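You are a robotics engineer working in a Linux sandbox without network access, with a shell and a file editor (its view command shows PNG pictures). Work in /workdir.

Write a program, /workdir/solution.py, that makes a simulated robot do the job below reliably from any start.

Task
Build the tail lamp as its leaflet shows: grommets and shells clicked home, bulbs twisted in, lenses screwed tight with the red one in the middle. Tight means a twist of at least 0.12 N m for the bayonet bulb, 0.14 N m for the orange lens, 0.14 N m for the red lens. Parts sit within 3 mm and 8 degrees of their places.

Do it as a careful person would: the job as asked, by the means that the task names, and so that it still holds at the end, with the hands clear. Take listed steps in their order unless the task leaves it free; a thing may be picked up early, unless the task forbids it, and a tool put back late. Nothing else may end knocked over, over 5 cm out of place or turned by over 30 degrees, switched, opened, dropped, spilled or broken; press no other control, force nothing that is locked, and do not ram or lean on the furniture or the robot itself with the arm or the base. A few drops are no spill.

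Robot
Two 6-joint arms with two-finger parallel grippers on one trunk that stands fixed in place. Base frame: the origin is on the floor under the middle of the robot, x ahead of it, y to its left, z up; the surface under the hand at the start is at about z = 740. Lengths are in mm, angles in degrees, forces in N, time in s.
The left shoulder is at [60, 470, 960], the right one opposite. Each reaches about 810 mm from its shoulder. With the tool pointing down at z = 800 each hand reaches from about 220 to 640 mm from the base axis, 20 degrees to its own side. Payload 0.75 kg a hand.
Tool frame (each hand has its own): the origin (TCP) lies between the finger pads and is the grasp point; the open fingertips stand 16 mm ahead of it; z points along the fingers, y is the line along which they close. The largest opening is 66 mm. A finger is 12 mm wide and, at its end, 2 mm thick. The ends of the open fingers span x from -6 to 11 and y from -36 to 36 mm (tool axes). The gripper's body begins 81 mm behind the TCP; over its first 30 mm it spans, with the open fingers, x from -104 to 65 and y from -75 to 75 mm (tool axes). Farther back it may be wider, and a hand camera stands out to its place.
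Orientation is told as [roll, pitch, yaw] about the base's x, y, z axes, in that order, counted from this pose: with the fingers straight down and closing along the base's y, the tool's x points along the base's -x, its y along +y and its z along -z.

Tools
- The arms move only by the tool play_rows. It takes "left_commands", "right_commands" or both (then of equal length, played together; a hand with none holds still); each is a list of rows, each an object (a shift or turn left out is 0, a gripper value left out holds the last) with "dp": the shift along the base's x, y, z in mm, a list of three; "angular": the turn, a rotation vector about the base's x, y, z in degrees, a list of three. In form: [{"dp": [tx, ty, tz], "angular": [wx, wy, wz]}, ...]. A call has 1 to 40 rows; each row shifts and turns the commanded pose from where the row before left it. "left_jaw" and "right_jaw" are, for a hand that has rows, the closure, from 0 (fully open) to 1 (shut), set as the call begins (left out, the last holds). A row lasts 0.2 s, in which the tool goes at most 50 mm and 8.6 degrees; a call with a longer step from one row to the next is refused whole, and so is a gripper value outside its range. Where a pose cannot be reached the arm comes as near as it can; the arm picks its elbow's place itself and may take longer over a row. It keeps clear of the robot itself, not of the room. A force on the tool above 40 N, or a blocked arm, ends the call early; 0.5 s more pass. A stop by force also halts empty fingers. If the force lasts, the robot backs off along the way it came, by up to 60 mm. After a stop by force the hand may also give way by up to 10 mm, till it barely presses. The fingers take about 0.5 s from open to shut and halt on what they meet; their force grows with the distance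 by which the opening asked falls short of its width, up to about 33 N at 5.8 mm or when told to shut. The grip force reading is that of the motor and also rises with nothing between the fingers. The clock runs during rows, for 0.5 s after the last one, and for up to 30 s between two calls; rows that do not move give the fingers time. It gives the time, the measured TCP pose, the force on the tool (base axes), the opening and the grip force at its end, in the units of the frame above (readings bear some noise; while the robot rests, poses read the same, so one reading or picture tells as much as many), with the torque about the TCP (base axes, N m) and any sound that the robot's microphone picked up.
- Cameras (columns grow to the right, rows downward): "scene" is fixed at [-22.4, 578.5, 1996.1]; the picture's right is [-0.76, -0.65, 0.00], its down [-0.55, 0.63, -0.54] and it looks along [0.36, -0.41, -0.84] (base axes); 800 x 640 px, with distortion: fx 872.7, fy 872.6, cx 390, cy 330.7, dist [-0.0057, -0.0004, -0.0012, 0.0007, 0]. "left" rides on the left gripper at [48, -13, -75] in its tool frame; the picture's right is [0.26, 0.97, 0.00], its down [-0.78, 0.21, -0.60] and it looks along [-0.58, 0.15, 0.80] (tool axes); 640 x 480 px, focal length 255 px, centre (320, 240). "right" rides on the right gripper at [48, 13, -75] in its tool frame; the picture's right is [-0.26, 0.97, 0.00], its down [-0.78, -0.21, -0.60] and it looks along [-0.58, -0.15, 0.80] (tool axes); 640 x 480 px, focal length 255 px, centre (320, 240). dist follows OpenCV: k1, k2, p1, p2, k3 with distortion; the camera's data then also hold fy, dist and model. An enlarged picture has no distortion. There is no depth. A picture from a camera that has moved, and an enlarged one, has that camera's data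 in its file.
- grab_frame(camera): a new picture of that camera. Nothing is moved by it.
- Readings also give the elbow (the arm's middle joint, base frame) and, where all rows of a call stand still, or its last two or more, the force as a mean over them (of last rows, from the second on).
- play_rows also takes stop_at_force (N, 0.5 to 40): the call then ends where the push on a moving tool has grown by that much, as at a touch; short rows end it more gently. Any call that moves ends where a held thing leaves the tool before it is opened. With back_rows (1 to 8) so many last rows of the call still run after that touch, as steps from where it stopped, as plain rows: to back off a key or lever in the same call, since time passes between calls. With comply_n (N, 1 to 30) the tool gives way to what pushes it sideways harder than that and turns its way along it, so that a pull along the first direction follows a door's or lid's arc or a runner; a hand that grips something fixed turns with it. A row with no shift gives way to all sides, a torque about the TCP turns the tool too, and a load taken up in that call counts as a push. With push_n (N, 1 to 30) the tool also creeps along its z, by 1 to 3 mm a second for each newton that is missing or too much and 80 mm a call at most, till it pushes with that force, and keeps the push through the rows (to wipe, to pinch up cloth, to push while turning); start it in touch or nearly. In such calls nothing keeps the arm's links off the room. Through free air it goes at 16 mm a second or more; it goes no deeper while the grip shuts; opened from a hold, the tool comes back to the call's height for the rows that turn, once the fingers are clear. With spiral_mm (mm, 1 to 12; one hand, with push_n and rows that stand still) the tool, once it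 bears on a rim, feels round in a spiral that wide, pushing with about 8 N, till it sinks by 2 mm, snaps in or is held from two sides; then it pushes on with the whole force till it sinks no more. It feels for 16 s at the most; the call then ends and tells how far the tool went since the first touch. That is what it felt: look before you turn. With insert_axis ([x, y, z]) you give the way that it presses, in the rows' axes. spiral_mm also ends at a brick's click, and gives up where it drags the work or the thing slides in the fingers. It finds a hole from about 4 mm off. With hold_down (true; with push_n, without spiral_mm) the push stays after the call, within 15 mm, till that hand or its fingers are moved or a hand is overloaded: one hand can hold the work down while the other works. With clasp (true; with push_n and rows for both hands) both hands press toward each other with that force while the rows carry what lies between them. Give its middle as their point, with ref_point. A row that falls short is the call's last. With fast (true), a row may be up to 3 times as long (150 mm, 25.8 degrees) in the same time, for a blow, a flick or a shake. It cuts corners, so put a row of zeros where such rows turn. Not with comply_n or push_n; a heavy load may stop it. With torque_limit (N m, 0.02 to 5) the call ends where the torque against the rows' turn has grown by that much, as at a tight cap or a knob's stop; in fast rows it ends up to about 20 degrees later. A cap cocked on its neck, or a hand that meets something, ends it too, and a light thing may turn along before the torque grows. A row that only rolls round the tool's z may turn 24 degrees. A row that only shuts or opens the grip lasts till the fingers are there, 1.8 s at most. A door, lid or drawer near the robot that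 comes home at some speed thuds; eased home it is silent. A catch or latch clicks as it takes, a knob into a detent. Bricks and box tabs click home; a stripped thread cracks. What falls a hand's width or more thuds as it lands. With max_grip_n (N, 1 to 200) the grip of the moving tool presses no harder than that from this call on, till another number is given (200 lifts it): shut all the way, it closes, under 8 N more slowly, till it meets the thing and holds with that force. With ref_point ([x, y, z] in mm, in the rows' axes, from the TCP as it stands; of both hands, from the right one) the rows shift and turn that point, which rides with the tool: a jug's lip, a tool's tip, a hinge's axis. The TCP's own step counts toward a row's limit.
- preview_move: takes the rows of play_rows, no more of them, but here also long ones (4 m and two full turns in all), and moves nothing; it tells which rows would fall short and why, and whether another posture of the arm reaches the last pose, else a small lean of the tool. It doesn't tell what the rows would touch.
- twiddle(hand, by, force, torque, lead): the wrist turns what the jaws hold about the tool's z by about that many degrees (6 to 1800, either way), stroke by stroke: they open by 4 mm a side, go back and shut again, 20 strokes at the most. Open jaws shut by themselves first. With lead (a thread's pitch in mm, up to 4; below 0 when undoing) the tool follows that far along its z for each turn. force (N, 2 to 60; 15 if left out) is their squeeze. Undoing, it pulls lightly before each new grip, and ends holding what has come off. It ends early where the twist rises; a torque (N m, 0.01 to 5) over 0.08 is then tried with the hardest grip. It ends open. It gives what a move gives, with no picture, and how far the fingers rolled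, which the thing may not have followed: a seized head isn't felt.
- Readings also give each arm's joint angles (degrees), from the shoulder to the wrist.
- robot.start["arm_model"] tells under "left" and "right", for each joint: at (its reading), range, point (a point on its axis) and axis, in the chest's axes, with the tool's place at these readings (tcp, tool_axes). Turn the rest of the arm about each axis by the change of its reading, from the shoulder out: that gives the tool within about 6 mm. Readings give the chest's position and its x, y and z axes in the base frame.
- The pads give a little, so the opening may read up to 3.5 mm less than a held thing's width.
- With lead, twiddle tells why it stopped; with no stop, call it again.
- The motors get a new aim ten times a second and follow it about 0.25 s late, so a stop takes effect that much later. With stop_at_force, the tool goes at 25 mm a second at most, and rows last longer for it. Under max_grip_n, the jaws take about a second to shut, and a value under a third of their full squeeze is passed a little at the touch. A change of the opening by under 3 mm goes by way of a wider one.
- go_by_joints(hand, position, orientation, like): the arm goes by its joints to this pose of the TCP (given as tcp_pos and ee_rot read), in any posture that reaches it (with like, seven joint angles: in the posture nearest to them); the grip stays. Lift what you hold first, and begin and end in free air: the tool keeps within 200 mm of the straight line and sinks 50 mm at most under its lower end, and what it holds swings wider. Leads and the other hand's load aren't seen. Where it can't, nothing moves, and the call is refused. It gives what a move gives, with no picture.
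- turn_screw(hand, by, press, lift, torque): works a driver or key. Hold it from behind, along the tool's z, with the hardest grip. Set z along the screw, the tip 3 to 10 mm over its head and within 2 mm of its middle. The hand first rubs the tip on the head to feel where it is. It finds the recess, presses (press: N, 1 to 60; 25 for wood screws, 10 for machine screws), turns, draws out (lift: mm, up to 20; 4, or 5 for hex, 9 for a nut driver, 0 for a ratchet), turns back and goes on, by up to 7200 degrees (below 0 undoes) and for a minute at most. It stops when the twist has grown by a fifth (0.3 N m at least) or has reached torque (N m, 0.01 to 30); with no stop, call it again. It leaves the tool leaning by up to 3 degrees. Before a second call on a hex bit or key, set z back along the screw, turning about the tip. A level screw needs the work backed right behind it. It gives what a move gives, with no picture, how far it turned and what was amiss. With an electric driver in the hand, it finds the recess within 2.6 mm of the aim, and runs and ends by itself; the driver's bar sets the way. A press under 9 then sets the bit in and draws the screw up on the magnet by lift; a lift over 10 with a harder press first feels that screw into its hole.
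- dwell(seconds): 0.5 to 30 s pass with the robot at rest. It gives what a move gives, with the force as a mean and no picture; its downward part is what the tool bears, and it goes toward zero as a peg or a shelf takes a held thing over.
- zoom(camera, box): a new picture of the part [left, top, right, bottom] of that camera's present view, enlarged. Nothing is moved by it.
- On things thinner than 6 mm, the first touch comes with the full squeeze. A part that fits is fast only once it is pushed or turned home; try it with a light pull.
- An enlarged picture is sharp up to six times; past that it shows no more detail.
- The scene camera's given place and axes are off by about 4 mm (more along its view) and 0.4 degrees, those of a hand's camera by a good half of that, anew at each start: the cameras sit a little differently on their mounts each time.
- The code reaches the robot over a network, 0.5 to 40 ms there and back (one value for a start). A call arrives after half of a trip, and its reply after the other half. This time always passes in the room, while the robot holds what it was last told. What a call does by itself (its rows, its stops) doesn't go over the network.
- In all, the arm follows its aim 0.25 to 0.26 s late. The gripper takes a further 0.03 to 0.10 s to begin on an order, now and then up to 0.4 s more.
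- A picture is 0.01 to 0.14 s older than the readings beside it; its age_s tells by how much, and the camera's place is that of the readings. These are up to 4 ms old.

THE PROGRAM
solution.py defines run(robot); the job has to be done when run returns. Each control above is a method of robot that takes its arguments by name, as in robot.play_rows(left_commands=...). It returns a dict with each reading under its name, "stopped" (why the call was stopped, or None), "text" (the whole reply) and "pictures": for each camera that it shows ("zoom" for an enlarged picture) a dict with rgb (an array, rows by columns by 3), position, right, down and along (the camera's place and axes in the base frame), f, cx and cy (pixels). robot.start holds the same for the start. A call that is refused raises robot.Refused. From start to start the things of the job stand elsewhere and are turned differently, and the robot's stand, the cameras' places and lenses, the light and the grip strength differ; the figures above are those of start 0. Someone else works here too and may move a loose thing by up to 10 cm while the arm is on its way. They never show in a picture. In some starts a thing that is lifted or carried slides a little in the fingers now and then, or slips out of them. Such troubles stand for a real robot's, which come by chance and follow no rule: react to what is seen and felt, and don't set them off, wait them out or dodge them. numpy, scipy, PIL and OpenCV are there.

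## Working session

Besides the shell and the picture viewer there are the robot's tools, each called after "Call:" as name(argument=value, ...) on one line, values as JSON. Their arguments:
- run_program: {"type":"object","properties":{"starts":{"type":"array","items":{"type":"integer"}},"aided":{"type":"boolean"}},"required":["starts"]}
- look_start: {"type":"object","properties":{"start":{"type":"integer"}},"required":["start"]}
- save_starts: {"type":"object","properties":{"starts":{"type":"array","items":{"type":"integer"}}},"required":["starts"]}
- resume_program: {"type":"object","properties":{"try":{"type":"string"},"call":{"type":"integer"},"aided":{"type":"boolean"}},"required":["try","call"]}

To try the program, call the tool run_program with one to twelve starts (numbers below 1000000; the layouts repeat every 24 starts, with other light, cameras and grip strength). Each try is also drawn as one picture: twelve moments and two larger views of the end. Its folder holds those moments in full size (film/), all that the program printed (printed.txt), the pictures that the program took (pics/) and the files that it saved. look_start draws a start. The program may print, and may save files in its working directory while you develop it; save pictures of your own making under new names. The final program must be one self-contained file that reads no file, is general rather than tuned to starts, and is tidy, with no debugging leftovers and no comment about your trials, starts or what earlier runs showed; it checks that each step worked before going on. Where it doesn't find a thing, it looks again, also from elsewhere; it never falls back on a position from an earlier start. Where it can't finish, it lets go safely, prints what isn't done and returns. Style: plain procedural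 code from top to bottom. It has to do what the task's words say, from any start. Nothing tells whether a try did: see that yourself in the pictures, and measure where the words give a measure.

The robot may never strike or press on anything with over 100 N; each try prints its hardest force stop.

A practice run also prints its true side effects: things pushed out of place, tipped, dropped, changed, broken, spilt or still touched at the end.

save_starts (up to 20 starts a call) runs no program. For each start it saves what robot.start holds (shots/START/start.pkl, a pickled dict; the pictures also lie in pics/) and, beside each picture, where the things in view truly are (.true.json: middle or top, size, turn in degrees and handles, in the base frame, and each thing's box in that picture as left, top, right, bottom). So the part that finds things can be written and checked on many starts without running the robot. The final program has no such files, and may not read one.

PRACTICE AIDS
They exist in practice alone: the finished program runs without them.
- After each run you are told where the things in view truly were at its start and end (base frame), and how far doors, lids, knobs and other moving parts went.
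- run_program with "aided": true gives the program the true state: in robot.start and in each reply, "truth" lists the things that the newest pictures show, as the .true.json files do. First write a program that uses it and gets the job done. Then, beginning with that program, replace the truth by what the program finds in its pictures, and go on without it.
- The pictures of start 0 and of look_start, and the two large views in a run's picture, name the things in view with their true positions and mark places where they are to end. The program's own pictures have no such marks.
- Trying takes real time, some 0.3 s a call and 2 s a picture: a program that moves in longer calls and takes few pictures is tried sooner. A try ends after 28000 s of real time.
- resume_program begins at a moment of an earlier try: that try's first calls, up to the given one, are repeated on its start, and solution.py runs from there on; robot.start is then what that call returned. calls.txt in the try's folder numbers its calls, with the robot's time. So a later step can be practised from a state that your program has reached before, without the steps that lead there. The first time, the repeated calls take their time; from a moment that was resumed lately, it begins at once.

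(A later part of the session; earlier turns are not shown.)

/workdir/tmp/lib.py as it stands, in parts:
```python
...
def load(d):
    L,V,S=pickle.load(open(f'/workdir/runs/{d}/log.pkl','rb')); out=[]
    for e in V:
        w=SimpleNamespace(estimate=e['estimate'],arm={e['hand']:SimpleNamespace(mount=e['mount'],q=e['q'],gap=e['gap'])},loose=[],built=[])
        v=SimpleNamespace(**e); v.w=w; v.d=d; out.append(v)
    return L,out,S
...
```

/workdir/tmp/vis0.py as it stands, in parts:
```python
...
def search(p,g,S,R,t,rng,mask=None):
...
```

View /workdir/tmp/end044.png

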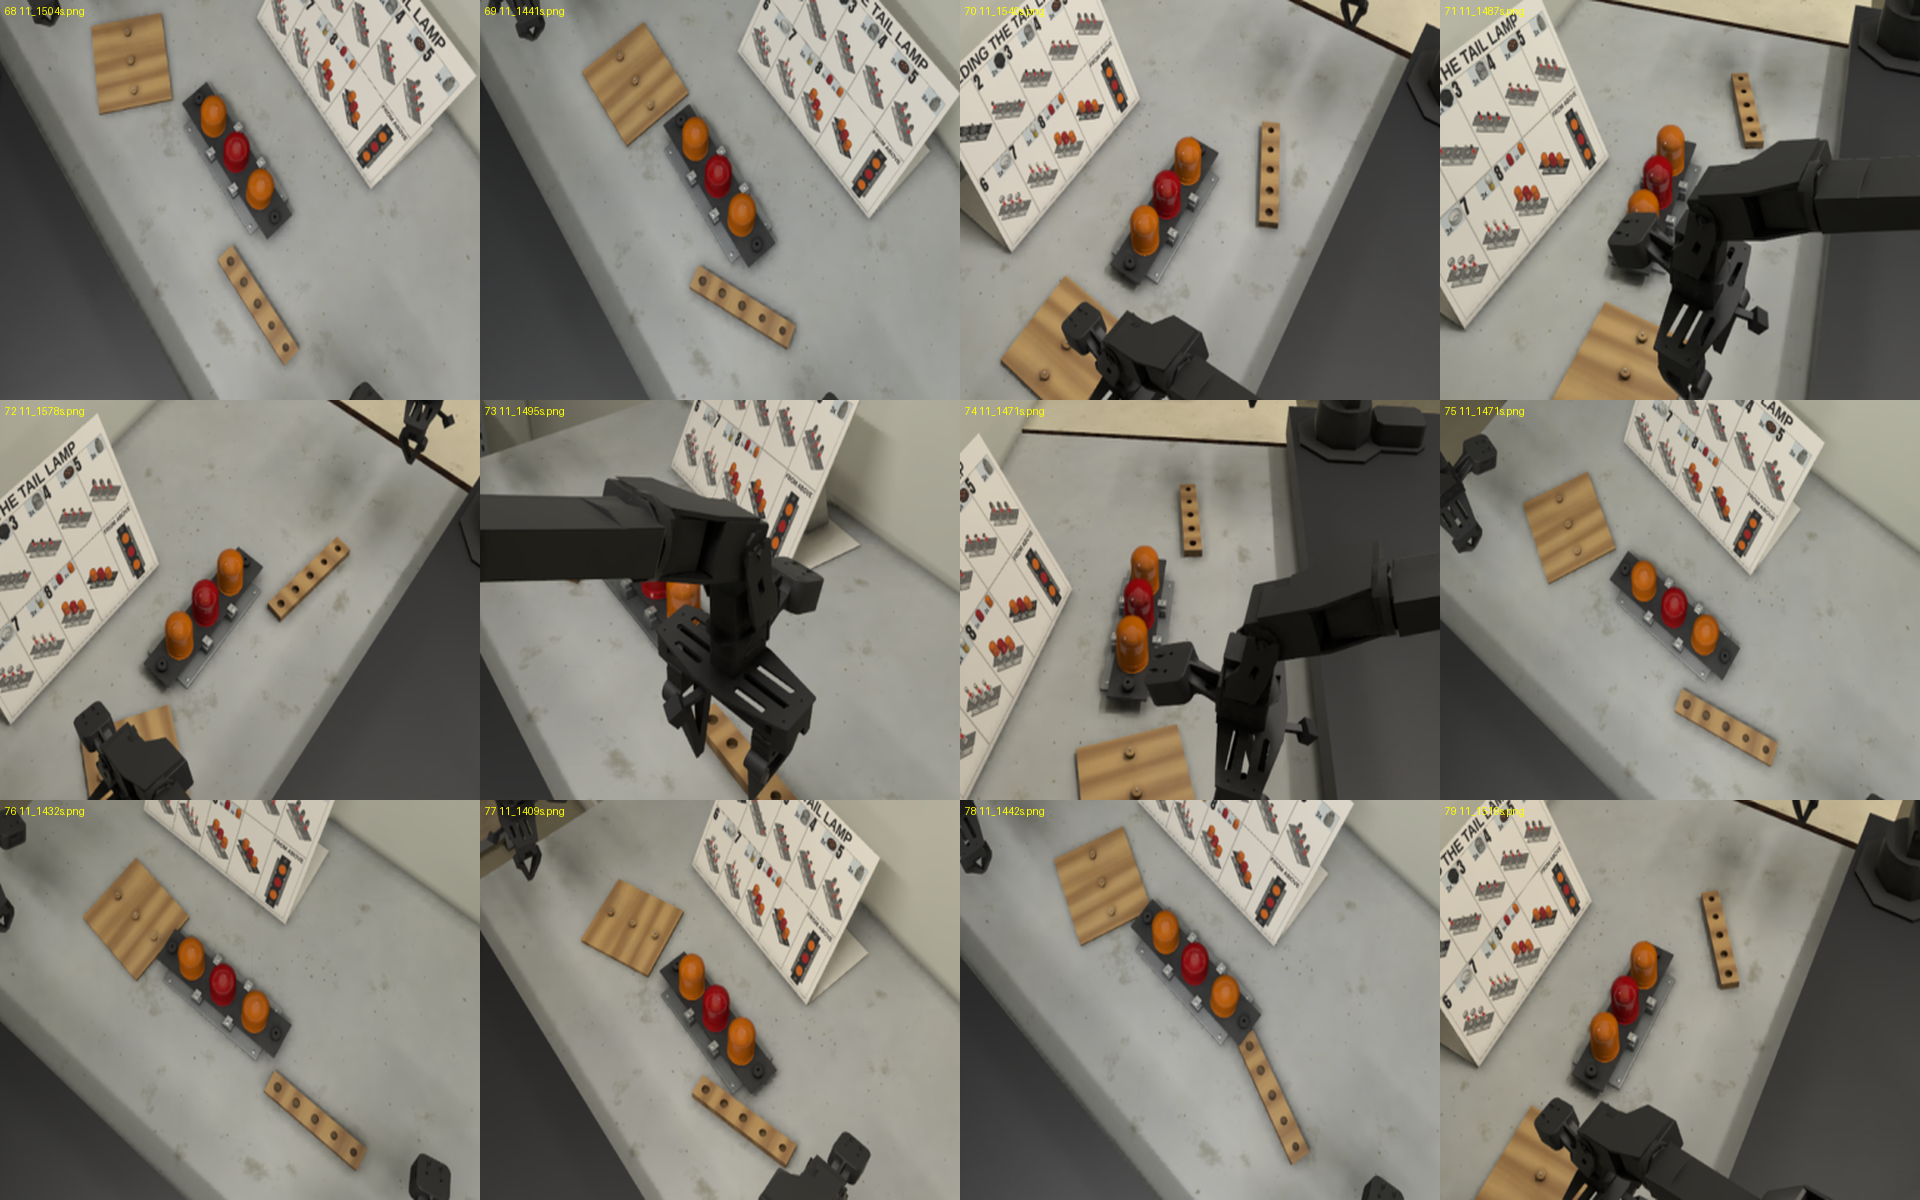

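```bash
cd /workdir && python3 - <<'EOF'
import re,glob,numpy as np
res={}
for f in glob.glob('runs/033_*/notes.txt')+glob.glob('runs/030_*/notes.txt'):
    cur=None; runs=[]
    for l in open(f):
        m=re.search(r'STEP \d+ (\w+) (.*) -?\d',l)
        if m:
            cur=[m.group(2).split()[-1],[]] if m.group(1)=='tighten' else None
            if cur: runs.append(cur)
        m=re.search(r'  turn \S+ \[.*?\] \S+ (-?[\d.]+)',l)
        if m and cur: cur[1].append(float(m.group(1)))
    for k,t in runs:
        if len(t)>5: res.setdefault(k,[]).append((np.median(t[:3]) if k=='bulb' else np.median(t[:-4]),max(t[-2:])))
for k,v in res.items():
    v=np.array(v); print(k,len(v),'free-turn reading median %.3f max %.3f | last reading min %.3f | rise min %.3f 5%% %.3f median %.3f'%(np.median(v[:,0]),v[:,0].max(),v[:,1].min(),(v[:,1]-v[:,0]).min(),np.percentile(v[:,1]-v[:,0],5),np.median(v[:,1]-v[:,0])))
from PIL import Image, ImageDraw
W=Image.new('RGB',(4*480,2*360))
for r,s in enumerate((71,73)):
    fs=sorted(glob.glob(f'runs/044_start{s}/pics/*.png'),key=lambda f:int(f.split('/')[-1].split('_')[0]))
    wide=[f for f in fs if 'zoom' in f and abs(__import__('json').load(open(f[:-4]+'.json'))['f']-370)<25]
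    for c,f in enumerate([wide[-9],wide[-8],wide[-7],wide[-3]]):
        im=Image.open(f).convert('RGB').resize((480,360)); ImageDraw.Draw(im).text((5,5),f'{s} '+f.split('/')[-1],fill=(255,255,0)); W.paste(im,(c*480,r*360))
W.save('tmp/chk.png')
EOF
grep -h -m12 "  turn" runs/033_start50/notes.txt | cut -c1-90
```

```text
bulb 60 free-turn reading median 23.000 max 27.200 | last reading min 21.900 | rise min -1.000 5% -0.700 median 0.200
lens 57 free-turn reading median 22.700 max 27.000 | last reading min 20.900 | rise min -1.400 5% -1.220 median 0.200
[603 754s]   turn 10 [-0.2  0.2 -0. ] 3.8 22.7 0.01
[604 756s]   turn 20 [-0.2  0.2 -0.2] 3.8 23.1 0.03
[605 758s]   turn 30 [ 0.2  0.1 -0.5] 6.5 22.8 -0.01
[606 760s]   turn 40 [-0.   0.2 -0.6] -1.0 22.8 0.01
[607 761s]   turn 50 [-0.2  0.  -0.6] -5.3 23.0 0.04
[608 763s]   turn 60 [-0.2  0.1 -0.8] -1.0 23.2 0.09
[609 765s]   turn 70 [-0.2  0.1 -0.8] -2.9 22.7 0.13
[610 766s]   turn 76 [-0.1  0.2 -1. ] -1.6 23.0 0.29
[625 786s]   turn 10 [-0.2  0.1 -0.3] 3.3 22.8 0.03
[626 787s]   turn 20 [-0.2  0.3 -0.4] 2.6 22.5 0.04
[627 789s]   turn 30 [-0.2  0.2 -0.7] 3.9 22.7 0.04
[628 791s]   turn 40 [-0.   0.  -0.8] 3.5 22.1 0.0
```

View /workdir/tmp/chk.png

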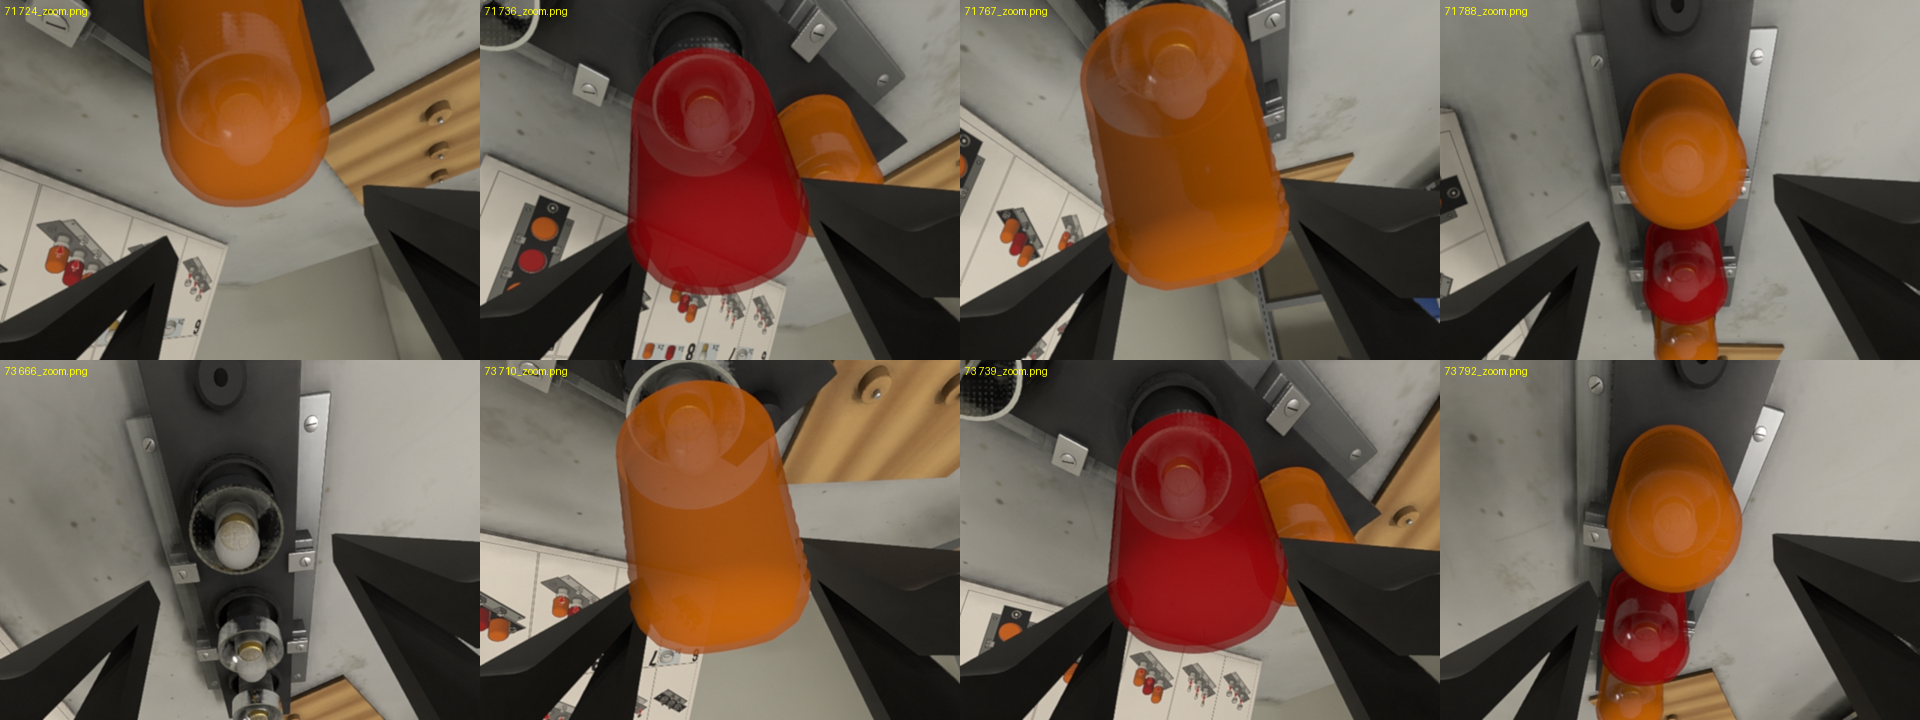

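```bash
cd /workdir && python3 - <<'EOF'
import re,glob,numpy as np
res={}
for f in glob.glob('runs/033_*/notes.txt'):
    cur=None; runs=[]
    for l in open(f):
        m=re.search(r'STEP \d+ (\w+) (.*) -?\d',l)
        if m:
            cur=[m.group(2).split()[-1],[]] if m.group(1)=='tighten' else None
            if cur: runs.append(cur)
        if '  turn ' in l and cur: cur[1].append(float(l.split()[-1]))
    for k,t in runs:
        if len(t)>5: res.setdefault(k,[]).append((np.median(t[:3]) if k=='bulb' else np.median(t[:-4]),max(t[-2:])))
for k,v in res.items():
    v=np.array(v); d=v[:,1]-v[:,0]
    print(k,len(v),'free-turn median %.3f max %.3f | peak min %.3f | rise min %.3f median %.3f'%(np.median(v[:,0]),v[:,0].max(),v[:,1].min(),d.min(),np.median(d)))
EOF
cmp solution.py tmp/final_044.py && echo "solution.py is the tested build"; grep -nE "open\(|pickle|truth|runs/|import " solution.py; grep -niE "#.*(trial|start [0-9]|earlier|tried)" solution.py
```

```text
bulb 33 free-turn median 0.010 max 0.050 | peak min 0.210 | rise min 0.160 median 0.230
lens 30 free-turn median 0.040 max 0.050 | peak min 0.250 | rise min 0.210 median 0.247
solution.py is the tested build
6:import re
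7:from types import SimpleNamespace
9:import cv2
10:import numpy as np
11:from scipy.ndimage import map_coordinates
12:from scipy.spatial.transform import Rotation
```

```bash
cd /workdir && python3 - <<'EOF'
import ast,re
src=open('solution.py').read(); tree=ast.parse(src)
loads={n.id for n in ast.walk(tree) if isinstance(n,ast.Name) and isinstance(n.ctx,ast.Load)}
attrs={n.attr for n in ast.walk(tree) if isinstance(n,ast.Attribute) and isinstance(n.ctx,ast.Load)}
top=set()
for n in tree.body:
    if isinstance(n,(ast.FunctionDef,ast.ClassDef)): top.add(n.name)
    elif isinstance(n,ast.Assign): top|={x.id for t in n.targets for x in ast.walk(t) if isinstance(x,ast.Name)}
    elif isinstance(n,(ast.Import,ast.ImportFrom)): top|={a.asname or a.name for a in n.names}
print('unused top:',top-loads)
for f in ast.walk(tree):
    if isinstance(f,ast.FunctionDef):
        l={n.id for n in ast.walk(f) if isinstance(n,ast.Name) and isinstance(n.ctx,ast.Load)}
        s={n.id for n in ast.walk(f) if isinstance(n,ast.Name) and isinstance(n.ctx,ast.Store)}|{a.arg for a in f.args.args}
        if s-l-{'_'}: print(f.name,'unused:',s-l-{'_'})
kw={k.arg for n in ast.walk(tree) if isinstance(n,ast.Call) and getattr(n.func,'id','')=='SimpleNamespace' for k in n.keywords if k.arg}
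print('unused fields:',kw-attrs)
print('double blank/trailing:',len(re.findall(r'[ \t]+\n',src)),len(re.findall(r'\n\n\n\n',src)))
EOF
```

```text
unused top: {'map_coordinates', 'run'}
unused fields: set()
double blank/trailing: 0 0
```

```bash
cd /workdir && sed -i '/^from scipy.ndimage import map_coordinates$/d' src/a_base.py && python3 final.py && python3 -c "import solution" && diff tmp/final_044.py solution.py; cp solution.py tmp/final_045.py
```

```text
11d10
< from scipy.ndimage import map_coordinates
```

Call:
run_program(starts=[80,81,82,83,84,85,86,87,88,89,90,91])

```text
start 80: the program ran to its end; ended at 1459 s after 986 calls; force stops 0; side effects: none; picture: runs/045_start80/film.png
truly, at the start (base frame, mm): coil spring middle [337.0, 323.0, 755.0], turned -80.0 degrees; brown rivet disc middle [394.0, 333.0, 759.0], turned -80.0 degrees; chrome reflector middle [563.0, -149.0, 747.0], turned -85.0 degrees; coil spring middle [347.0, 264.0, 755.0], turned -10.0 degrees; brown rivet disc middle [405.0, 274.0, 759.0], turned -55.0 degrees; chrome reflector middle [577.0, -225.0, 747.0], turned -83.0 degrees; coil spring middle [358.0, 205.0, 755.0], turned 60.0 degrees; brown rivet disc middle [415.0, 215.0, 759.0], turned -30.0 degrees; chrome reflector middle [516.0, -389.0, 747.0], turned -86.0 degrees; holder shell middle [451.0, 343.0, 767.0], turned -80.0 degrees; bayonet bulb middle [378.0, -145.0, 762.0], turned -65.0 degrees; orange lens middle [656.0, -251.0, 774.0], turned -63.0 degrees; holder shell middle [462.0, 284.0, 767.0], turned -80.0 degrees; bayonet bulb middle [397.0, -186.0, 762.0], turned -65.0 degrees; red lens middle [645.0, -82.0, 774.0], turned -76.0 degrees; holder shell middle [472.0, 225.0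, 767.0], turned -80.0 degrees
truly, at the end (base frame, mm): chrome reflector middle [495.0, -57.0, 800.0], turned -64.0 degrees; chrome reflector middle [495.0, 25.0, 800.0], turned -60.0 degrees; chrome reflector middle [495.0, 107.0, 800.0], turned -2.0 degrees; holder shell middle [495.0, 107.0, 786.0], turned -101.0 degrees; bayonet bulb middle [495.0, 107.0, 809.0], turned -144.0 degrees; orange lens middle [495.0, 107.0, 800.0], turned 2.0 degrees; holder shell middle [495.0, 25.0, 786.0], turned -69.0 degrees; bayonet bulb middle [495.0, 25.0, 809.0], turned -85.0 degrees; red lens middle [495.0, 25.0, 800.0], turned -59.0 degrees; holder shell middle [495.0, -57.0, 786.0], turned -49.0 degrees; bayonet bulb middle [495.0, -57.0, 809.0], turned -127.0 degrees; orange lens middle [495.0, -57.0, 800.0], turned -55.0 degrees; mounting grommet middle [495.0, 161.0, 768.0], turned -25.0 degrees; mounting grommet middle [495.0, -111.0, 768.0], turned 4.0 degrees; parts board middle [404.0, 275.0, 750.0], turned -80.0 degrees; bulb rest middle [416.0, -224.0, 748.0], turned -64.0 degrees
The tail lamp is built.

start 81: the program ran to its end; ended at 1476 s after 1045 calls; force stops 0; side effects: none; picture: runs/045_start81/film.png
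truly, at the start (base frame, mm): coil spring middle [419.0, 331.0, 755.0], turned -75.0 degrees; brown rivet disc middle [475.0, 346.0, 759.0], turned -75.0 degrees; chrome reflector middle [552.0, -158.0, 747.0], turned -100.0 degrees; coil spring middle [435.0, 273.0, 755.0], turned -5.0 degrees; brown rivet disc middle [491.0, 288.0, 759.0], turned -50.0 degrees; chrome reflector middle [618.0, -274.0, 747.0], turned -93.0 degrees; coil spring middle [450.0, 215.0, 755.0], turned 65.0 degrees; brown rivet disc middle [506.0, 231.0, 759.0], turned -25.0 degrees; chrome reflector middle [534.0, -314.0, 747.0], turned -82.0 degrees; holder shell middle [531.0, 361.0, 767.0], turned -75.0 degrees; bayonet bulb middle [466.0, -178.0, 762.0], turned -101.0 degrees; orange lens middle [699.0, -255.0, 774.0], turned -98.0 degrees; holder shell middle [547.0, 304.0, 767.0], turned -75.0 degrees; bayonet bulb middle [457.0, -222.0, 762.0], turned -101.0 degrees; red lens middle [619.0, -44.0, 774.0], turned -89.0 degrees; holder shell middle [562.0, 246.0, 767.0], turned -75.0 degrees
truly, at the end (base frame, mm): chrome reflector middle [495.0, -57.0, 800.0], turned -96.0 degrees; chrome reflector middle [494.0, 25.0, 800.0], turned -63.0 degrees; chrome reflector middle [495.0, 107.0, 800.0], turned -86.0 degrees; holder shell middle [495.0, -57.0, 786.0], turned -71.0 degrees; bayonet bulb middle [495.0, -57.0, 809.0], turned -179.0 degrees; orange lens middle [495.0, 107.0, 800.0], turned -34.0 degrees; holder shell middle [495.0, 25.0, 786.0], turned -101.0 degrees; bayonet bulb middle [495.0, 25.0, 809.0], turned 149.0 degrees; red lens middle [495.0, 25.0, 800.0], turned -122.0 degrees; holder shell middle [495.0, 107.0, 786.0], turned -86.0 degrees; bayonet bulb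 middle [495.0, 107.0, 809.0], turned -177.0 degrees; orange lens middle [495.0, -57.0, 800.0], turned -37.0 degrees; mounting grommet middle [495.0, -111.0, 768.0], turned -115.0 degrees; mounting grommet middle [495.0, 161.0, 768.0], turned -50.0 degrees; bulb rest middle [451.0, -265.0, 748.0], turned -102.0 degrees; parts board middle [491.0, 288.0, 750.0], turned -75.0 degrees
The tail lamp is built.

start 82: the program ran to its end; ended at 3173 s after 919 calls; force stops 1, the hardest at 50 N; side effects: none; picture: runs/045_start82/film.png
truly, at the start (base frame, mm): coil spring middle [404.0, 345.0, 755.0], turned -61.0 degrees; brown rivet disc middle [455.0, 373.0, 759.0], turned -61.0 degrees; chrome reflector middle [533.0, -167.0, 747.0], turned -89.0 degrees; coil spring middle [433.0, 292.0, 755.0], turned 9.0 degrees; brown rivet disc middle [484.0, 320.0, 759.0], turned -36.0 degrees; chrome reflector middle [532.0, -248.0, 747.0], turned -75.0 degrees; coil spring middle [462.0, 240.0, 755.0], turned 79.0 degrees; brown rivet disc middle [513.0, 268.0, 759.0], turned -11.0 degrees; chrome reflector middle [469.0, -346.0, 747.0], turned -78.0 degrees; holder shell middle [505.0, 401.0, 767.0], turned -61.0 degrees; bayonet bulb middle [350.0, -128.0, 762.0], turned -55.0 degrees; orange lens middle [654.0, -237.0, 774.0], turned -85.0 degrees; holder shell middle [534.0, 348.0, 767.0], turned -61.0 degrees; bayonet bulb middle [376.0, -165.0, 762.0], turned -55.0 degrees; red lens middle [608.0, -154.0, 774.0], turned -85.0 degrees; holder shell middle [564.0, 296.0, 767.0], turned -61.0 degrees
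truly, at the end (base frame, mm): brown rivet disc middle [495.0, -58.0, 787.0], turned -143.0 degrees; chrome reflector middle [533.0, -167.0, 747.0], turned -89.0 degrees; brown rivet disc middle [495.0, 107.0, 787.0], turned -141.0 degrees; chrome reflector middle [532.0, -248.0, 747.0], turned -75.0 degrees; brown rivet disc middle [495.0, 25.0, 787.0], turned -112.0 degrees; chrome reflector middle [469.0, -346.0, 747.0], turned -78.0 degrees; holder shell middle [495.0, 25.0, 786.0], turned -142.0 degrees; bayonet bulb middle [351.0, -128.0, 762.0], turned -55.0 degrees; orange lens middle [654.0, -237.0, 774.0], turned -85.0 degrees; holder shell middle [460.0, 70.0, 787.0], turned -94.0 degrees; bayonet bulb middle [376.0, -165.0, 762.0], turned -55.0 degrees; red lens middle [608.0, -154.0, 774.0], turned -85.0 degrees; holder shell middle [495.0, -57.0, 786.0], turned -53.0 degrees; bayonet bulb middle [402.0, -202.0, 762.0], turned -55.0 degrees; orange lens middle [664.0, -315.0, 774.0], turned -98.0 degrees; mounting grommet middle [495.0, 161.0, 768.0], turned 20.0 degrees
Stopped: no shell was found within reach
Not done: put in the left shell
Not done: click home the left shell
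Not done: put in the left reflector
Not done: put in the middle reflector
Not done: put in the right reflector
Not done: put in the left bulb
Not done: put in the middle bulb
Not done: put in the right bulb
Not done: tighten the left bulb
Not done: tighten the middle bulb
Not done: tighten the right bulb
Not done: put in the left orange lens
Not done: put in the middle red lens
Not done: put in the right orange lens
Not done: tighten the right orange lens
Not done: tighten the middle red lens
Not done: tighten the left orange lens

start 83: the program ran to its end; ended at 1503 s after 1035 calls; force stops 0; side effects: none; picture: runs/045_start83/film.png
truly, at the start (base frame, mm): coil spring middle [335.0, 382.0, 755.0], turned -69.0 degrees; brown rivet disc middle [389.0, 403.0, 759.0], turned -69.0 degrees; chrome reflector middle [497.0, -209.0, 747.0], turned -86.0 degrees; coil spring middle [357.0, 326.0, 755.0], turned 1.0 degrees; brown rivet disc middle [411.0, 347.0, 759.0], turned -44.0 degrees; chrome reflector middle [499.0, -279.0, 747.0], turned -83.0 degrees; coil spring middle [379.0, 270.0, 755.0], turned 71.0 degrees; brown rivet disc middle [433.0, 291.0, 759.0], turned -19.0 degrees; chrome reflector middle [488.0, -370.0, 747.0], turned -88.0 degrees; holder shell middle [443.0, 424.0, 767.0], turned -69.0 degrees; bayonet bulb middle [358.0, -182.0, 762.0], turned -75.0 degrees; orange lens middle [669.0, -247.0, 774.0], turned -92.0 degrees; holder shell middle [465.0, 368.0, 767.0], turned -69.0 degrees; bayonet bulb middle [370.0, -226.0, 762.0], turned -75.0 degrees; red lens middle [615.0, -134.0, 774.0], turned -82.0 degrees; holder shell middle [487.0, 312.0, 767.0], turned -69.0 degrees
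truly, at the end (base frame, mm): chrome reflector middle [495.0, 25.0, 800.0], turned -107.0 degrees; chrome reflector middle [494.0, 107.0, 800.0], turned -11.0 degrees; holder shell middle [495.0, 107.0, 786.0], turned -103.0 degrees; bayonet bulb middle [495.0, 25.0, 809.0], turned 156.0 degrees; orange lens middle [495.0, -57.0, 800.0], turned -67.0 degrees; holder shell middle [495.0, 25.0, 786.0], turned -71.0 degrees; red lens middle [495.0, 25.0, 800.0], turned -78.0 degrees; bayonet bulb middle [495.0, 107.0, 809.0], turned -163.0 degrees; orange lens middle [495.0, 107.0, 800.0], turned -9.0 degrees; mounting grommet middle [495.0, 161.0, 768.0], turned -41.0 degrees; mounting grommet middle [495.0, -111.0, 768.0], turned -55.0 degrees; parts board middle [412.0, 348.0, 750.0], turned -69.0 degrees; bulb rest middle [387.0, -268.0, 748.0], turned -75.0 degrees
The tail lamp is built.

start 84: the program ran to its end; ended at 1487 s after 1048 calls; force stops 0; side effects: none; picture: runs/045_start84/film.png
truly, at the start (base frame, mm): coil spring middle [342.0, 311.0, 755.0], turned -79.0 degrees; brown rivet disc middle [399.0, 322.0, 759.0], turned -79.0 degrees; chrome reflector middle [578.0, -144.0, 747.0], turned -90.0 degrees; coil spring middle [354.0, 252.0, 755.0], turned -9.0 degrees; brown rivet disc middle [411.0, 263.0, 759.0], turned -54.0 degrees; chrome reflector middle [537.0, -286.0, 747.0], turned -96.0 degrees; coil spring middle [366.0, 193.0, 755.0], turned 61.0 degrees; brown rivet disc middle [422.0, 204.0, 759.0], turned -29.0 degrees; chrome reflector middle [477.0, -375.0, 747.0], turned -51.0 degrees; holder shell middle [456.0, 334.0, 767.0], turned -79.0 degrees; bayonet bulb middle [389.0, -91.0, 762.0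], turned -63.0 degrees; orange lens middle [713.0, -211.0, 774.0], turned -103.0 degrees; holder shell middle [467.0, 275.0, 767.0], turned -79.0 degrees; bayonet bulb middle [409.0, -131.0, 762.0], turned -63.0 degrees; red lens middle [610.0, -219.0, 774.0], turned -85.0 degrees; holder shell middle [479.0, 216.0, 767.0], turned -79.0 degrees
truly, at the end (base frame, mm): chrome reflector middle [495.0, -57.0, 800.0], turned -30.0 degrees; chrome reflector middle [494.0, 25.0, 800.0], turned -27.0 degrees; chrome reflector middle [494.0, 107.0, 800.0], turned -27.0 degrees; holder shell middle [495.0, 25.0, 786.0], turned -147.0 degrees; bayonet bulb middle [495.0, 107.0, 809.0], turned -114.0 degrees; orange lens middle [495.0, -57.0, 800.0], turned -48.0 degrees; holder shell middle [495.0, 107.0, 786.0], turned -27.0 degrees; bayonet bulb middle [495.0, 25.0, 809.0], turned -117.0 degrees; red lens middle [495.0, 25.0, 800.0], turned -56.0 degrees; holder shell middle [495.0, -57.0, 786.0], turned -48.0 degrees; bayonet bulb middle [495.0, -57.0, 809.0], turned -140.0 degrees; orange lens middle [495.0, 107.0, 800.0], turned 14.0 degrees; mounting grommet middle [495.0, 161.0, 768.0], turned -80.0 degrees; mounting grommet middle [495.0, -111.0, 768.0], turned -52.0 degrees; parts board middle [411.0, 263.0, 750.0], turned -78.0 degrees; bulb rest middle [428.0, -168.0, 748.0], turned -62.0 degrees
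The tail lamp is built.

start 85: the program ran to its end; ended at 1425 s after 970 calls; force stops 0; side effects: none; picture: runs/045_start85/film.png
truly, at the start (base frame, mm): coil spring middle [373.0, 340.0, 755.0], turned -56.0 degrees; brown rivet disc middle [421.0, 372.0, 759.0], turned -56.0 degrees; chrome reflector middle [468.0, -215.0, 747.0], turned -98.0 degrees; coil spring middle [406.0, 290.0, 755.0], turned 14.0 degrees; brown rivet disc middle [454.0, 323.0, 759.0], turned -31.0 degrees; chrome reflector middle [460.0, -284.0, 747.0], turned -92.0 degrees; coil spring middle [440.0, 241.0, 755.0], turned 84.0 degrees; brown rivet disc middle [488.0, 273.0, 759.0], turned -6.0 degrees; chrome reflector middle [536.0, -347.0, 747.0], turned -51.0 degrees; holder shell middle [469.0, 405.0, 767.0], turned -56.0 degrees; bayonet bulb middle [379.0, -84.0, 762.0], turned -127.0 degrees; orange lens middle [614.0, -250.0, 774.0], turned -111.0 degrees; holder shell middle [502.0, 355.0, 767.0], turned -56.0 degrees; bayonet bulb middle [352.0, -120.0, 762.0], turned -127.0 degrees; red lens middle [625.0, -110.0, 774.0], turned -89.0 degrees; holder shell middle [536.0, 306.0, 767.0], turned -56.0 degrees
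truly, at the end (base frame, mm): chrome reflector middle [495.0, -57.0, 800.0], turned -88.0 degrees; chrome reflector middle [495.0, 107.0, 800.0], turned -81.0 degrees; chrome reflector middle [495.0, 25.0, 800.0], turned 23.0 degrees; holder shell middle [495.0, 107.0, 786.0], turned -87.0 degrees; bayonet bulb middle [495.0, 107.0, 809.0], turned -177.0 degrees; orange lens middle [495.0, -57.0, 800.0], turned -81.0 degrees; holder shell middle [495.0, 25.0, 786.0], turned -77.0 degrees; bayonet bulb middle [495.0, 25.0, 809.0], turned -166.0 degrees; red lens middle [495.0, 25.0, 800.0], turned -68.0 degrees; holder shell middle [495.0, -57.0, 786.0], turned -48.0 degrees; bayonet bulb middle [495.0, -57.0, 809.0], turned 156.0 degrees; orange lens middle [495.0, 107.0, 800.0], turned -67.0 degrees; mounting grommet middle [495.0, -111.0, 768.0], turned -137.0 degrees; mounting grommet middle [495.0, 161.0, 768.0], turned -98.0 degrees; parts board middle [456.0, 323.0, 750.0], turned -56.0 degrees; bulb rest middle [328.0, -152.0, 748.0], turned -126.0 degrees
The tail lamp is built.

start 86: the program ran to its end; ended at 1499 s after 1046 calls; force stops 0; side effects: none; picture: runs/045_start86/film.png
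truly, at the start (base frame, mm): coil spring middle [516.0, 344.0, 755.0], turned -75.0 degrees; brown rivet disc middle [572.0, 360.0, 759.0], turned -75.0 degrees; chrome reflector middle [533.0, -193.0, 747.0], turned -71.0 degrees; coil spring middle [532.0, 286.0, 755.0], turned -5.0 degrees; brown rivet disc middle [588.0, 302.0, 759.0], turned -50.0 degrees; chrome reflector middle [525.0, -277.0, 747.0], turned -118.0 degrees; coil spring middle [548.0, 229.0, 755.0], turned 65.0 degrees; brown rivet disc middle [604.0, 244.0, 759.0], turned -25.0 degrees; chrome reflector middle [626.0, -254.0, 747.0], turned -90.0 degrees; holder shell middle [628.0, 375.0, 767.0], turned -75.0 degrees; bayonet bulb middle [445.0, -169.0, 762.0], turned -111.0 degrees; orange lens middle [698.0, -246.0, 774.0], turned -106.0 degrees; holder shell middle [644.0, 317.0, 767.0], turned -75.0 degrees; bayonet bulb middle [429.0, -211.0, 762.0], turned -111.0 degrees; red lens middle [645.0, -94.0, 774.0], turned -120.0 degrees; holder shell middle [660.0, 260.0, 767.0], turned -75.0 degrees
truly, at the end (base frame, mm): chrome reflector middle [495.0, -57.0, 800.0], turned -58.0 degrees; chrome reflector middle [495.0, 107.0, 800.0], turned -117.0 degrees; chrome reflector middle [495.0, 25.0, 800.0], turned -63.0 degrees; bayonet bulb middle [495.0, 25.0, 809.0], turned 131.0 degrees; orange lens middle [495.0, 107.0, 800.0], turned -27.0 degrees; holder shell middle [495.0, 25.0, 786.0], turned -107.0 degrees; red lens middle [495.0, 25.0, 800.0], turned -113.0 degrees; holder shell middle [495.0, 107.0, 786.0], turned -95.0 degrees; bayonet bulb middle [495.0, 107.0, 809.0], turned 179.0 degrees; orange lens middle [495.0, -57.0, 800.0], turned -105.0 degrees; mounting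 grommet middle [495.0, 161.0, 768.0], turned -70.0 degrees; mounting grommet middle [495.0, -111.0, 768.0], turned -102.0 degrees; bulb rest middle [416.0, -254.0, 748.0], turned -110.0 degrees; parts board middle [583.0, 300.0, 750.0], turned -75.0 degrees
The tail lamp is built.

start 87: the program ran to its end; ended at 1551 s after 1083 calls; force stops 0; side effects: none; picture: runs/045_start87/film.png
truly, at the start (base frame, mm): coil spring middle [337.0, 317.0, 755.0], turned -62.0 degrees; brown rivet disc middle [388.0, 344.0, 759.0], turned -62.0 degrees; chrome reflector middle [618.0, -121.0, 747.0], turned -115.0 degrees; coil spring middle [365.0, 264.0, 755.0], turned 8.0 degrees; brown rivet disc middle [416.0, 291.0, 759.0], turned -37.0 degrees; chrome reflector middle [527.0, -226.0, 747.0], turned -106.0 degrees; coil spring middle [393.0, 211.0, 755.0], turned 78.0 degrees; brown rivet disc middle [444.0, 238.0, 759.0], turned -12.0 degrees; chrome reflector middle [493.0, -310.0, 747.0], turned -63.0 degrees; holder shell middle [439.0, 371.0, 767.0], turned -62.0 degrees; bayonet bulb middle [287.0, -152.0, 762.0], turned -56.0 degrees; orange lens middle [636.0, -258.0, 774.0], turned -70.0 degrees; holder shell middle [467.0, 318.0, 767.0], turned -62.0 degrees; bayonet bulb middle [312.0, -190.0, 762.0], turned -56.0 degrees; red lens middle [715.0, -120.0, 774.0], turned -58.0 degrees; holder shell middle [495.0, 265.0, 767.0], turned -62.0 degrees
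truly, at the end (base frame, mm): chrome reflector middle [495.0, 25.0, 800.0], turned -98.0 degrees; chrome reflector middle [495.0, 107.0, 800.0], turned -118.0 degrees; bayonet bulb middle [495.0, 107.0, 809.0], turned -98.0 degrees; orange lens middle [495.0, 107.0, 800.0], turned -7.0 degrees; holder shell middle [495.0, 107.0, 786.0], turned -82.0 degrees; bayonet bulb middle [495.0, -57.0, 809.0], turned -150.0 degrees; red lens middle [495.0, 25.0, 800.0], turned -61.0 degrees; holder shell middle [495.0, 25.0, 786.0], turned -84.0 degrees; bayonet bulb middle [495.0, 25.0, 809.0], turned 174.0 degrees; orange lens middle [495.0, -57.0, 800.0], turned -90.0 degrees; mounting grommet middle [495.0, 161.0, 768.0], turned 41.0 degrees; parts board middle [416.0, 290.0, 750.0], turned -62.0 degrees; bulb rest middle [334.0, -228.0, 748.0], turned -57.0 degrees
The tail lamp is built.

start 88: the program ran to its end; ended at 1552 s after 1071 calls; force stops 0; side effects: none; picture: runs/045_start88/film.png
truly, at the start (base frame, mm): coil spring middle [488.0, 352.0, 755.0], turned -100.0 degrees; brown rivet disc middle [545.0, 342.0, 759.0], turned -100.0 degrees; chrome reflector middle [614.0, -66.0, 747.0], turned -112.0 degrees; coil spring middle [478.0, 293.0, 755.0], turned -30.0 degrees; brown rivet disc middle [535.0, 283.0, 759.0], turned -75.0 degrees; chrome reflector middle [513.0, -251.0, 747.0], turned -108.0 degrees; coil spring middle [467.0, 234.0, 755.0], turned 40.0 degrees; brown rivet disc middle [524.0, 224.0, 759.0], turned -50.0 degrees; chrome reflector middle [501.0, -399.0, 747.0], turned -97.0 degrees; holder shell middle [602.0, 332.0, 767.0], turned -100.0 degrees; bayonet bulb middle [411.0, -207.0, 762.0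], turned -115.0 degrees; orange lens middle [629.0, -263.0, 774.0], turned -83.0 degrees; holder shell middle [592.0, 273.0, 767.0], turned -100.0 degrees; bayonet bulb middle [392.0, -247.0, 762.0], turned -115.0 degrees; red lens middle [621.0, -146.0, 774.0], turned -85.0 degrees; holder shell middle [582.0, 214.0, 767.0], turned -100.0 degrees
truly, at the end (base frame, mm): chrome reflector middle [495.0, -57.0, 800.0], turned -153.0 degrees; chrome reflector middle [495.0, 107.0, 800.0], turned -119.0 degrees; chrome reflector middle [494.0, 25.0, 800.0], turned -83.0 degrees; holder shell middle [495.0, 25.0, 786.0], turned -110.0 degrees; bayonet bulb middle [495.0, -57.0, 809.0], turned 180.0 degrees; orange lens middle [495.0, 107.0, 800.0], turned -9.0 degrees; holder shell middle [495.0, 107.0, 786.0], turned -119.0 degrees; bayonet bulb middle [495.0, 25.0, 809.0], turned 100.0 degrees; red lens middle [495.0, 25.0, 800.0], turned -56.0 degrees; holder shell middle [495.0, -57.0, 786.0], turned -164.0 degrees; bayonet bulb middle [495.0, 107.0, 809.0], turned 165.0 degrees; orange lens middle [495.0, -57.0, 800.0], turned -33.0 degrees; mounting grommet middle [495.0, -111.0, 768.0], turned -110.0 degrees; mounting grommet middle [495.0, 161.0, 768.0], turned -57.0 degrees; bulb rest middle [378.0, -286.0, 748.0], turned -114.0 degrees; parts board middle [536.0, 283.0, 750.0], turned -100.0 degrees
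The tail lamp is built.

start 89: the program ran to its end; ended at 1486 s after 1041 calls; force stops 0; side effects: none; picture: runs/045_start89/film.png
truly, at the start (base frame, mm): coil spring middle [346.0, 361.0, 755.0], turned -58.0 degrees; brown rivet disc middle [395.0, 391.0, 759.0], turned -58.0 degrees; chrome reflector middle [517.0, -191.0, 747.0], turned -88.0 degrees; coil spring middle [378.0, 310.0, 755.0], turned 12.0 degrees; brown rivet disc middle [427.0, 341.0, 759.0], turned -33.0 degrees; chrome reflector middle [565.0, -285.0, 747.0], turned -104.0 degrees; coil spring middle [410.0, 259.0, 755.0], turned 82.0 degrees; brown rivet disc middle [459.0, 290.0, 759.0], turned -8.0 degrees; chrome reflector middle [496.0, -268.0, 747.0], turned -71.0 degrees; holder shell middle [445.0, 422.0, 767.0], turned -58.0 degrees; bayonet bulb middle [422.0, -153.0, 762.0], turned -102.0 degrees; orange lens middle [705.0, -239.0, 774.0], turned -71.0 degrees; holder shell middle [476.0, 372.0, 767.0], turned -58.0 degrees; bayonet bulb middle [412.0, -197.0, 762.0], turned -102.0 degrees; red lens middle [630.0, -131.0, 774.0], turned -57.0 degrees; holder shell middle [508.0, 321.0, 767.0], turned -58.0 degrees
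truly, at the end (base frame, mm): chrome reflector middle [495.0, 107.0, 800.0], turned -114.0 degrees; chrome reflector middle [495.0, 25.0, 800.0], turned -35.0 degrees; chrome reflector middle [495.0, -57.0, 800.0], turned -52.0 degrees; bayonet bulb middle [495.0, -57.0, 809.0], turned 174.0 degrees; orange lens middle [495.0, -57.0, 800.0], turned -22.0 degrees; holder shell middle [495.0, 107.0, 786.0], turned -84.0 degrees; bayonet bulb middle [495.0, 25.0, 809.0], turned 131.0 degrees; red lens middle [495.0, 25.0, 800.0], turned -51.0 degrees; holder shell middle [495.0, 25.0, 786.0], turned -76.0 degrees; bayonet bulb middle [495.0, 107.0, 809.0], turned 149.0 degrees; orange lens middle [495.0, 107.0, 800.0], turned -22.0 degrees; mounting grommet middle [495.0, 161.0, 768.0], turned -75.0 degrees; mounting grommet middle [495.0, -111.0, 768.0], turned -102.0 degrees; parts board middle [427.0, 341.0, 750.0], turned -58.0 degrees; bulb rest middle [402.0, -243.0, 748.0], turned -102.0 degrees
The tail lamp is built.

start 90: the program ran to its end; ended at 1662 s after 1135 calls; force stops 0; side effects: none; picture: runs/045_start90/film.png
truly, at the start (base frame, mm): coil spring middle [342.0, 301.0, 755.0], turned -58.0 degrees; brown rivet disc middle [391.0, 331.0, 759.0], turned -58.0 degrees; chrome reflector middle [462.0, -152.0, 747.0], turned -116.0 degrees; coil spring middle [373.0, 250.0, 755.0], turned 12.0 degrees; brown rivet disc middle [423.0, 280.0, 759.0], turned -33.0 degrees; chrome reflector middle [572.0, -179.0, 747.0], turned -122.0 degrees; coil spring middle [405.0, 199.0, 755.0], turned 82.0 degrees; brown rivet disc middle [454.0, 229.0, 759.0], turned -8.0 degrees; chrome reflector middle [650.0, -256.0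, 747.0], turned -78.0 degrees; holder shell middle [441.0, 362.0, 767.0], turned -58.0 degrees; bayonet bulb middle [398.0, -222.0, 762.0], turned -72.0 degrees; orange lens middle [757.0, -206.0, 774.0], turned -77.0 degrees; holder shell middle [472.0, 311.0, 767.0], turned -58.0 degrees; bayonet bulb middle [412.0, -265.0, 762.0], turned -72.0 degrees; red lens middle [656.0, -179.0, 774.0], turned -110.0 degrees; holder shell middle [504.0, 260.0, 767.0], turned -58.0 degrees
truly, at the end (base frame, mm): chrome reflector middle [494.0, 25.0, 800.0], turned -150.0 degrees; chrome reflector middle [494.0, 107.0, 800.0], turned -139.0 degrees; chrome reflector middle [495.0, -56.0, 800.0], turned -72.0 degrees; holder shell middle [495.0, 107.0, 786.0], turned -84.0 degrees; orange lens middle [495.0, -57.0, 800.0], turned -46.0 degrees; holder shell middle [495.0, 25.0, 786.0], turned -84.0 degrees; bayonet bulb middle [495.0, 25.0, 809.0], turned 176.0 degrees; red lens middle [495.0, 25.0, 800.0], turned -87.0 degrees; bayonet bulb middle [495.0, 107.0, 809.0], turned -143.0 degrees; orange lens middle [495.0, 107.0, 800.0], turned -26.0 degrees; mounting grommet middle [495.0, 161.0, 768.0], turned 45.0 degrees; mounting grommet middle [495.0, -111.0, 768.0], turned -44.0 degrees; bulb rest middle [426.0, -307.0, 748.0], turned -73.0 degrees; parts board middle [423.0, 280.0, 750.0], turned -58.0 degrees
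The tail lamp is built.

start 91: the program ran to its end; ended at 1473 s after 1019 calls; force stops 0; side effects: none; picture: runs/045_start91/film.png
truly, at the start (base frame, mm): coil spring middle [366.0, 421.0, 755.0], turned -106.0 degrees; brown rivet disc middle [422.0, 405.0, 759.0], turned -106.0 degrees; chrome reflector middle [530.0, -173.0, 747.0], turned -95.0 degrees; coil spring middle [350.0, 363.0, 755.0], turned -36.0 degrees; brown rivet disc middle [406.0, 348.0, 759.0], turned -81.0 degrees; chrome reflector middle [468.0, -281.0, 747.0], turned -100.0 degrees; coil spring middle [334.0, 306.0, 755.0], turned 34.0 degrees; brown rivet disc middle [389.0, 290.0, 759.0], turned -56.0 degrees; chrome reflector middle [434.0, -383.0, 747.0], turned -58.0 degrees; holder shell middle [478.0, 390.0, 767.0], turned -106.0 degrees; bayonet bulb middle [404.0, -87.0, 762.0], turned -90.0 degrees; orange lens middle [727.0, -152.0, 774.0], turned -54.0 degrees; holder shell middle [462.0, 332.0, 767.0], turned -106.0 degrees; bayonet bulb middle [404.0, -132.0, 762.0], turned -90.0 degrees; red lens middle [615.0, -215.0, 774.0], turned -109.0 degrees; holder shell middle [445.0, 274.0, 767.0], turned -106.0 degrees
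truly, at the end (base frame, mm): chrome reflector middle [495.0, 25.0, 800.0], turned -70.0 degrees; chrome reflector middle [495.0, -57.0, 800.0], turned -82.0 degrees; chrome reflector middle [495.0, 107.0, 800.0], turned 9.0 degrees; holder shell middle [495.0, 107.0, 786.0], turned -135.0 degrees; bayonet bulb middle [495.0, 107.0, 809.0], turned -151.0 degrees; orange lens middle [495.0, -57.0, 800.0], turned 12.0 degrees; holder shell middle [495.0, 25.0, 786.0], turned -173.0 degrees; bayonet bulb middle [495.0, 25.0, 809.0], turned 153.0 degrees; red lens middle [495.0, 25.0, 800.0], turned -80.0 degrees; holder shell middle [495.0, -57.0, 786.0], turned -179.0 degrees; bayonet bulb middle [495.0, -57.0, 809.0], turned -155.0 degrees; orange lens middle [495.0, 107.0, 800.0], turned -102.0 degrees; mounting grommet middle [495.0, 161.0, 768.0], turned -79.0 degrees; mounting grommet middle [495.0, -111.0, 768.0], turned -101.0 degrees; parts board middle [405.0, 349.0, 750.0], turned -106.0 degrees; bulb rest middle [402.0, -172.0, 748.0], turned -89.0 degrees
The tail lamp is built.
```

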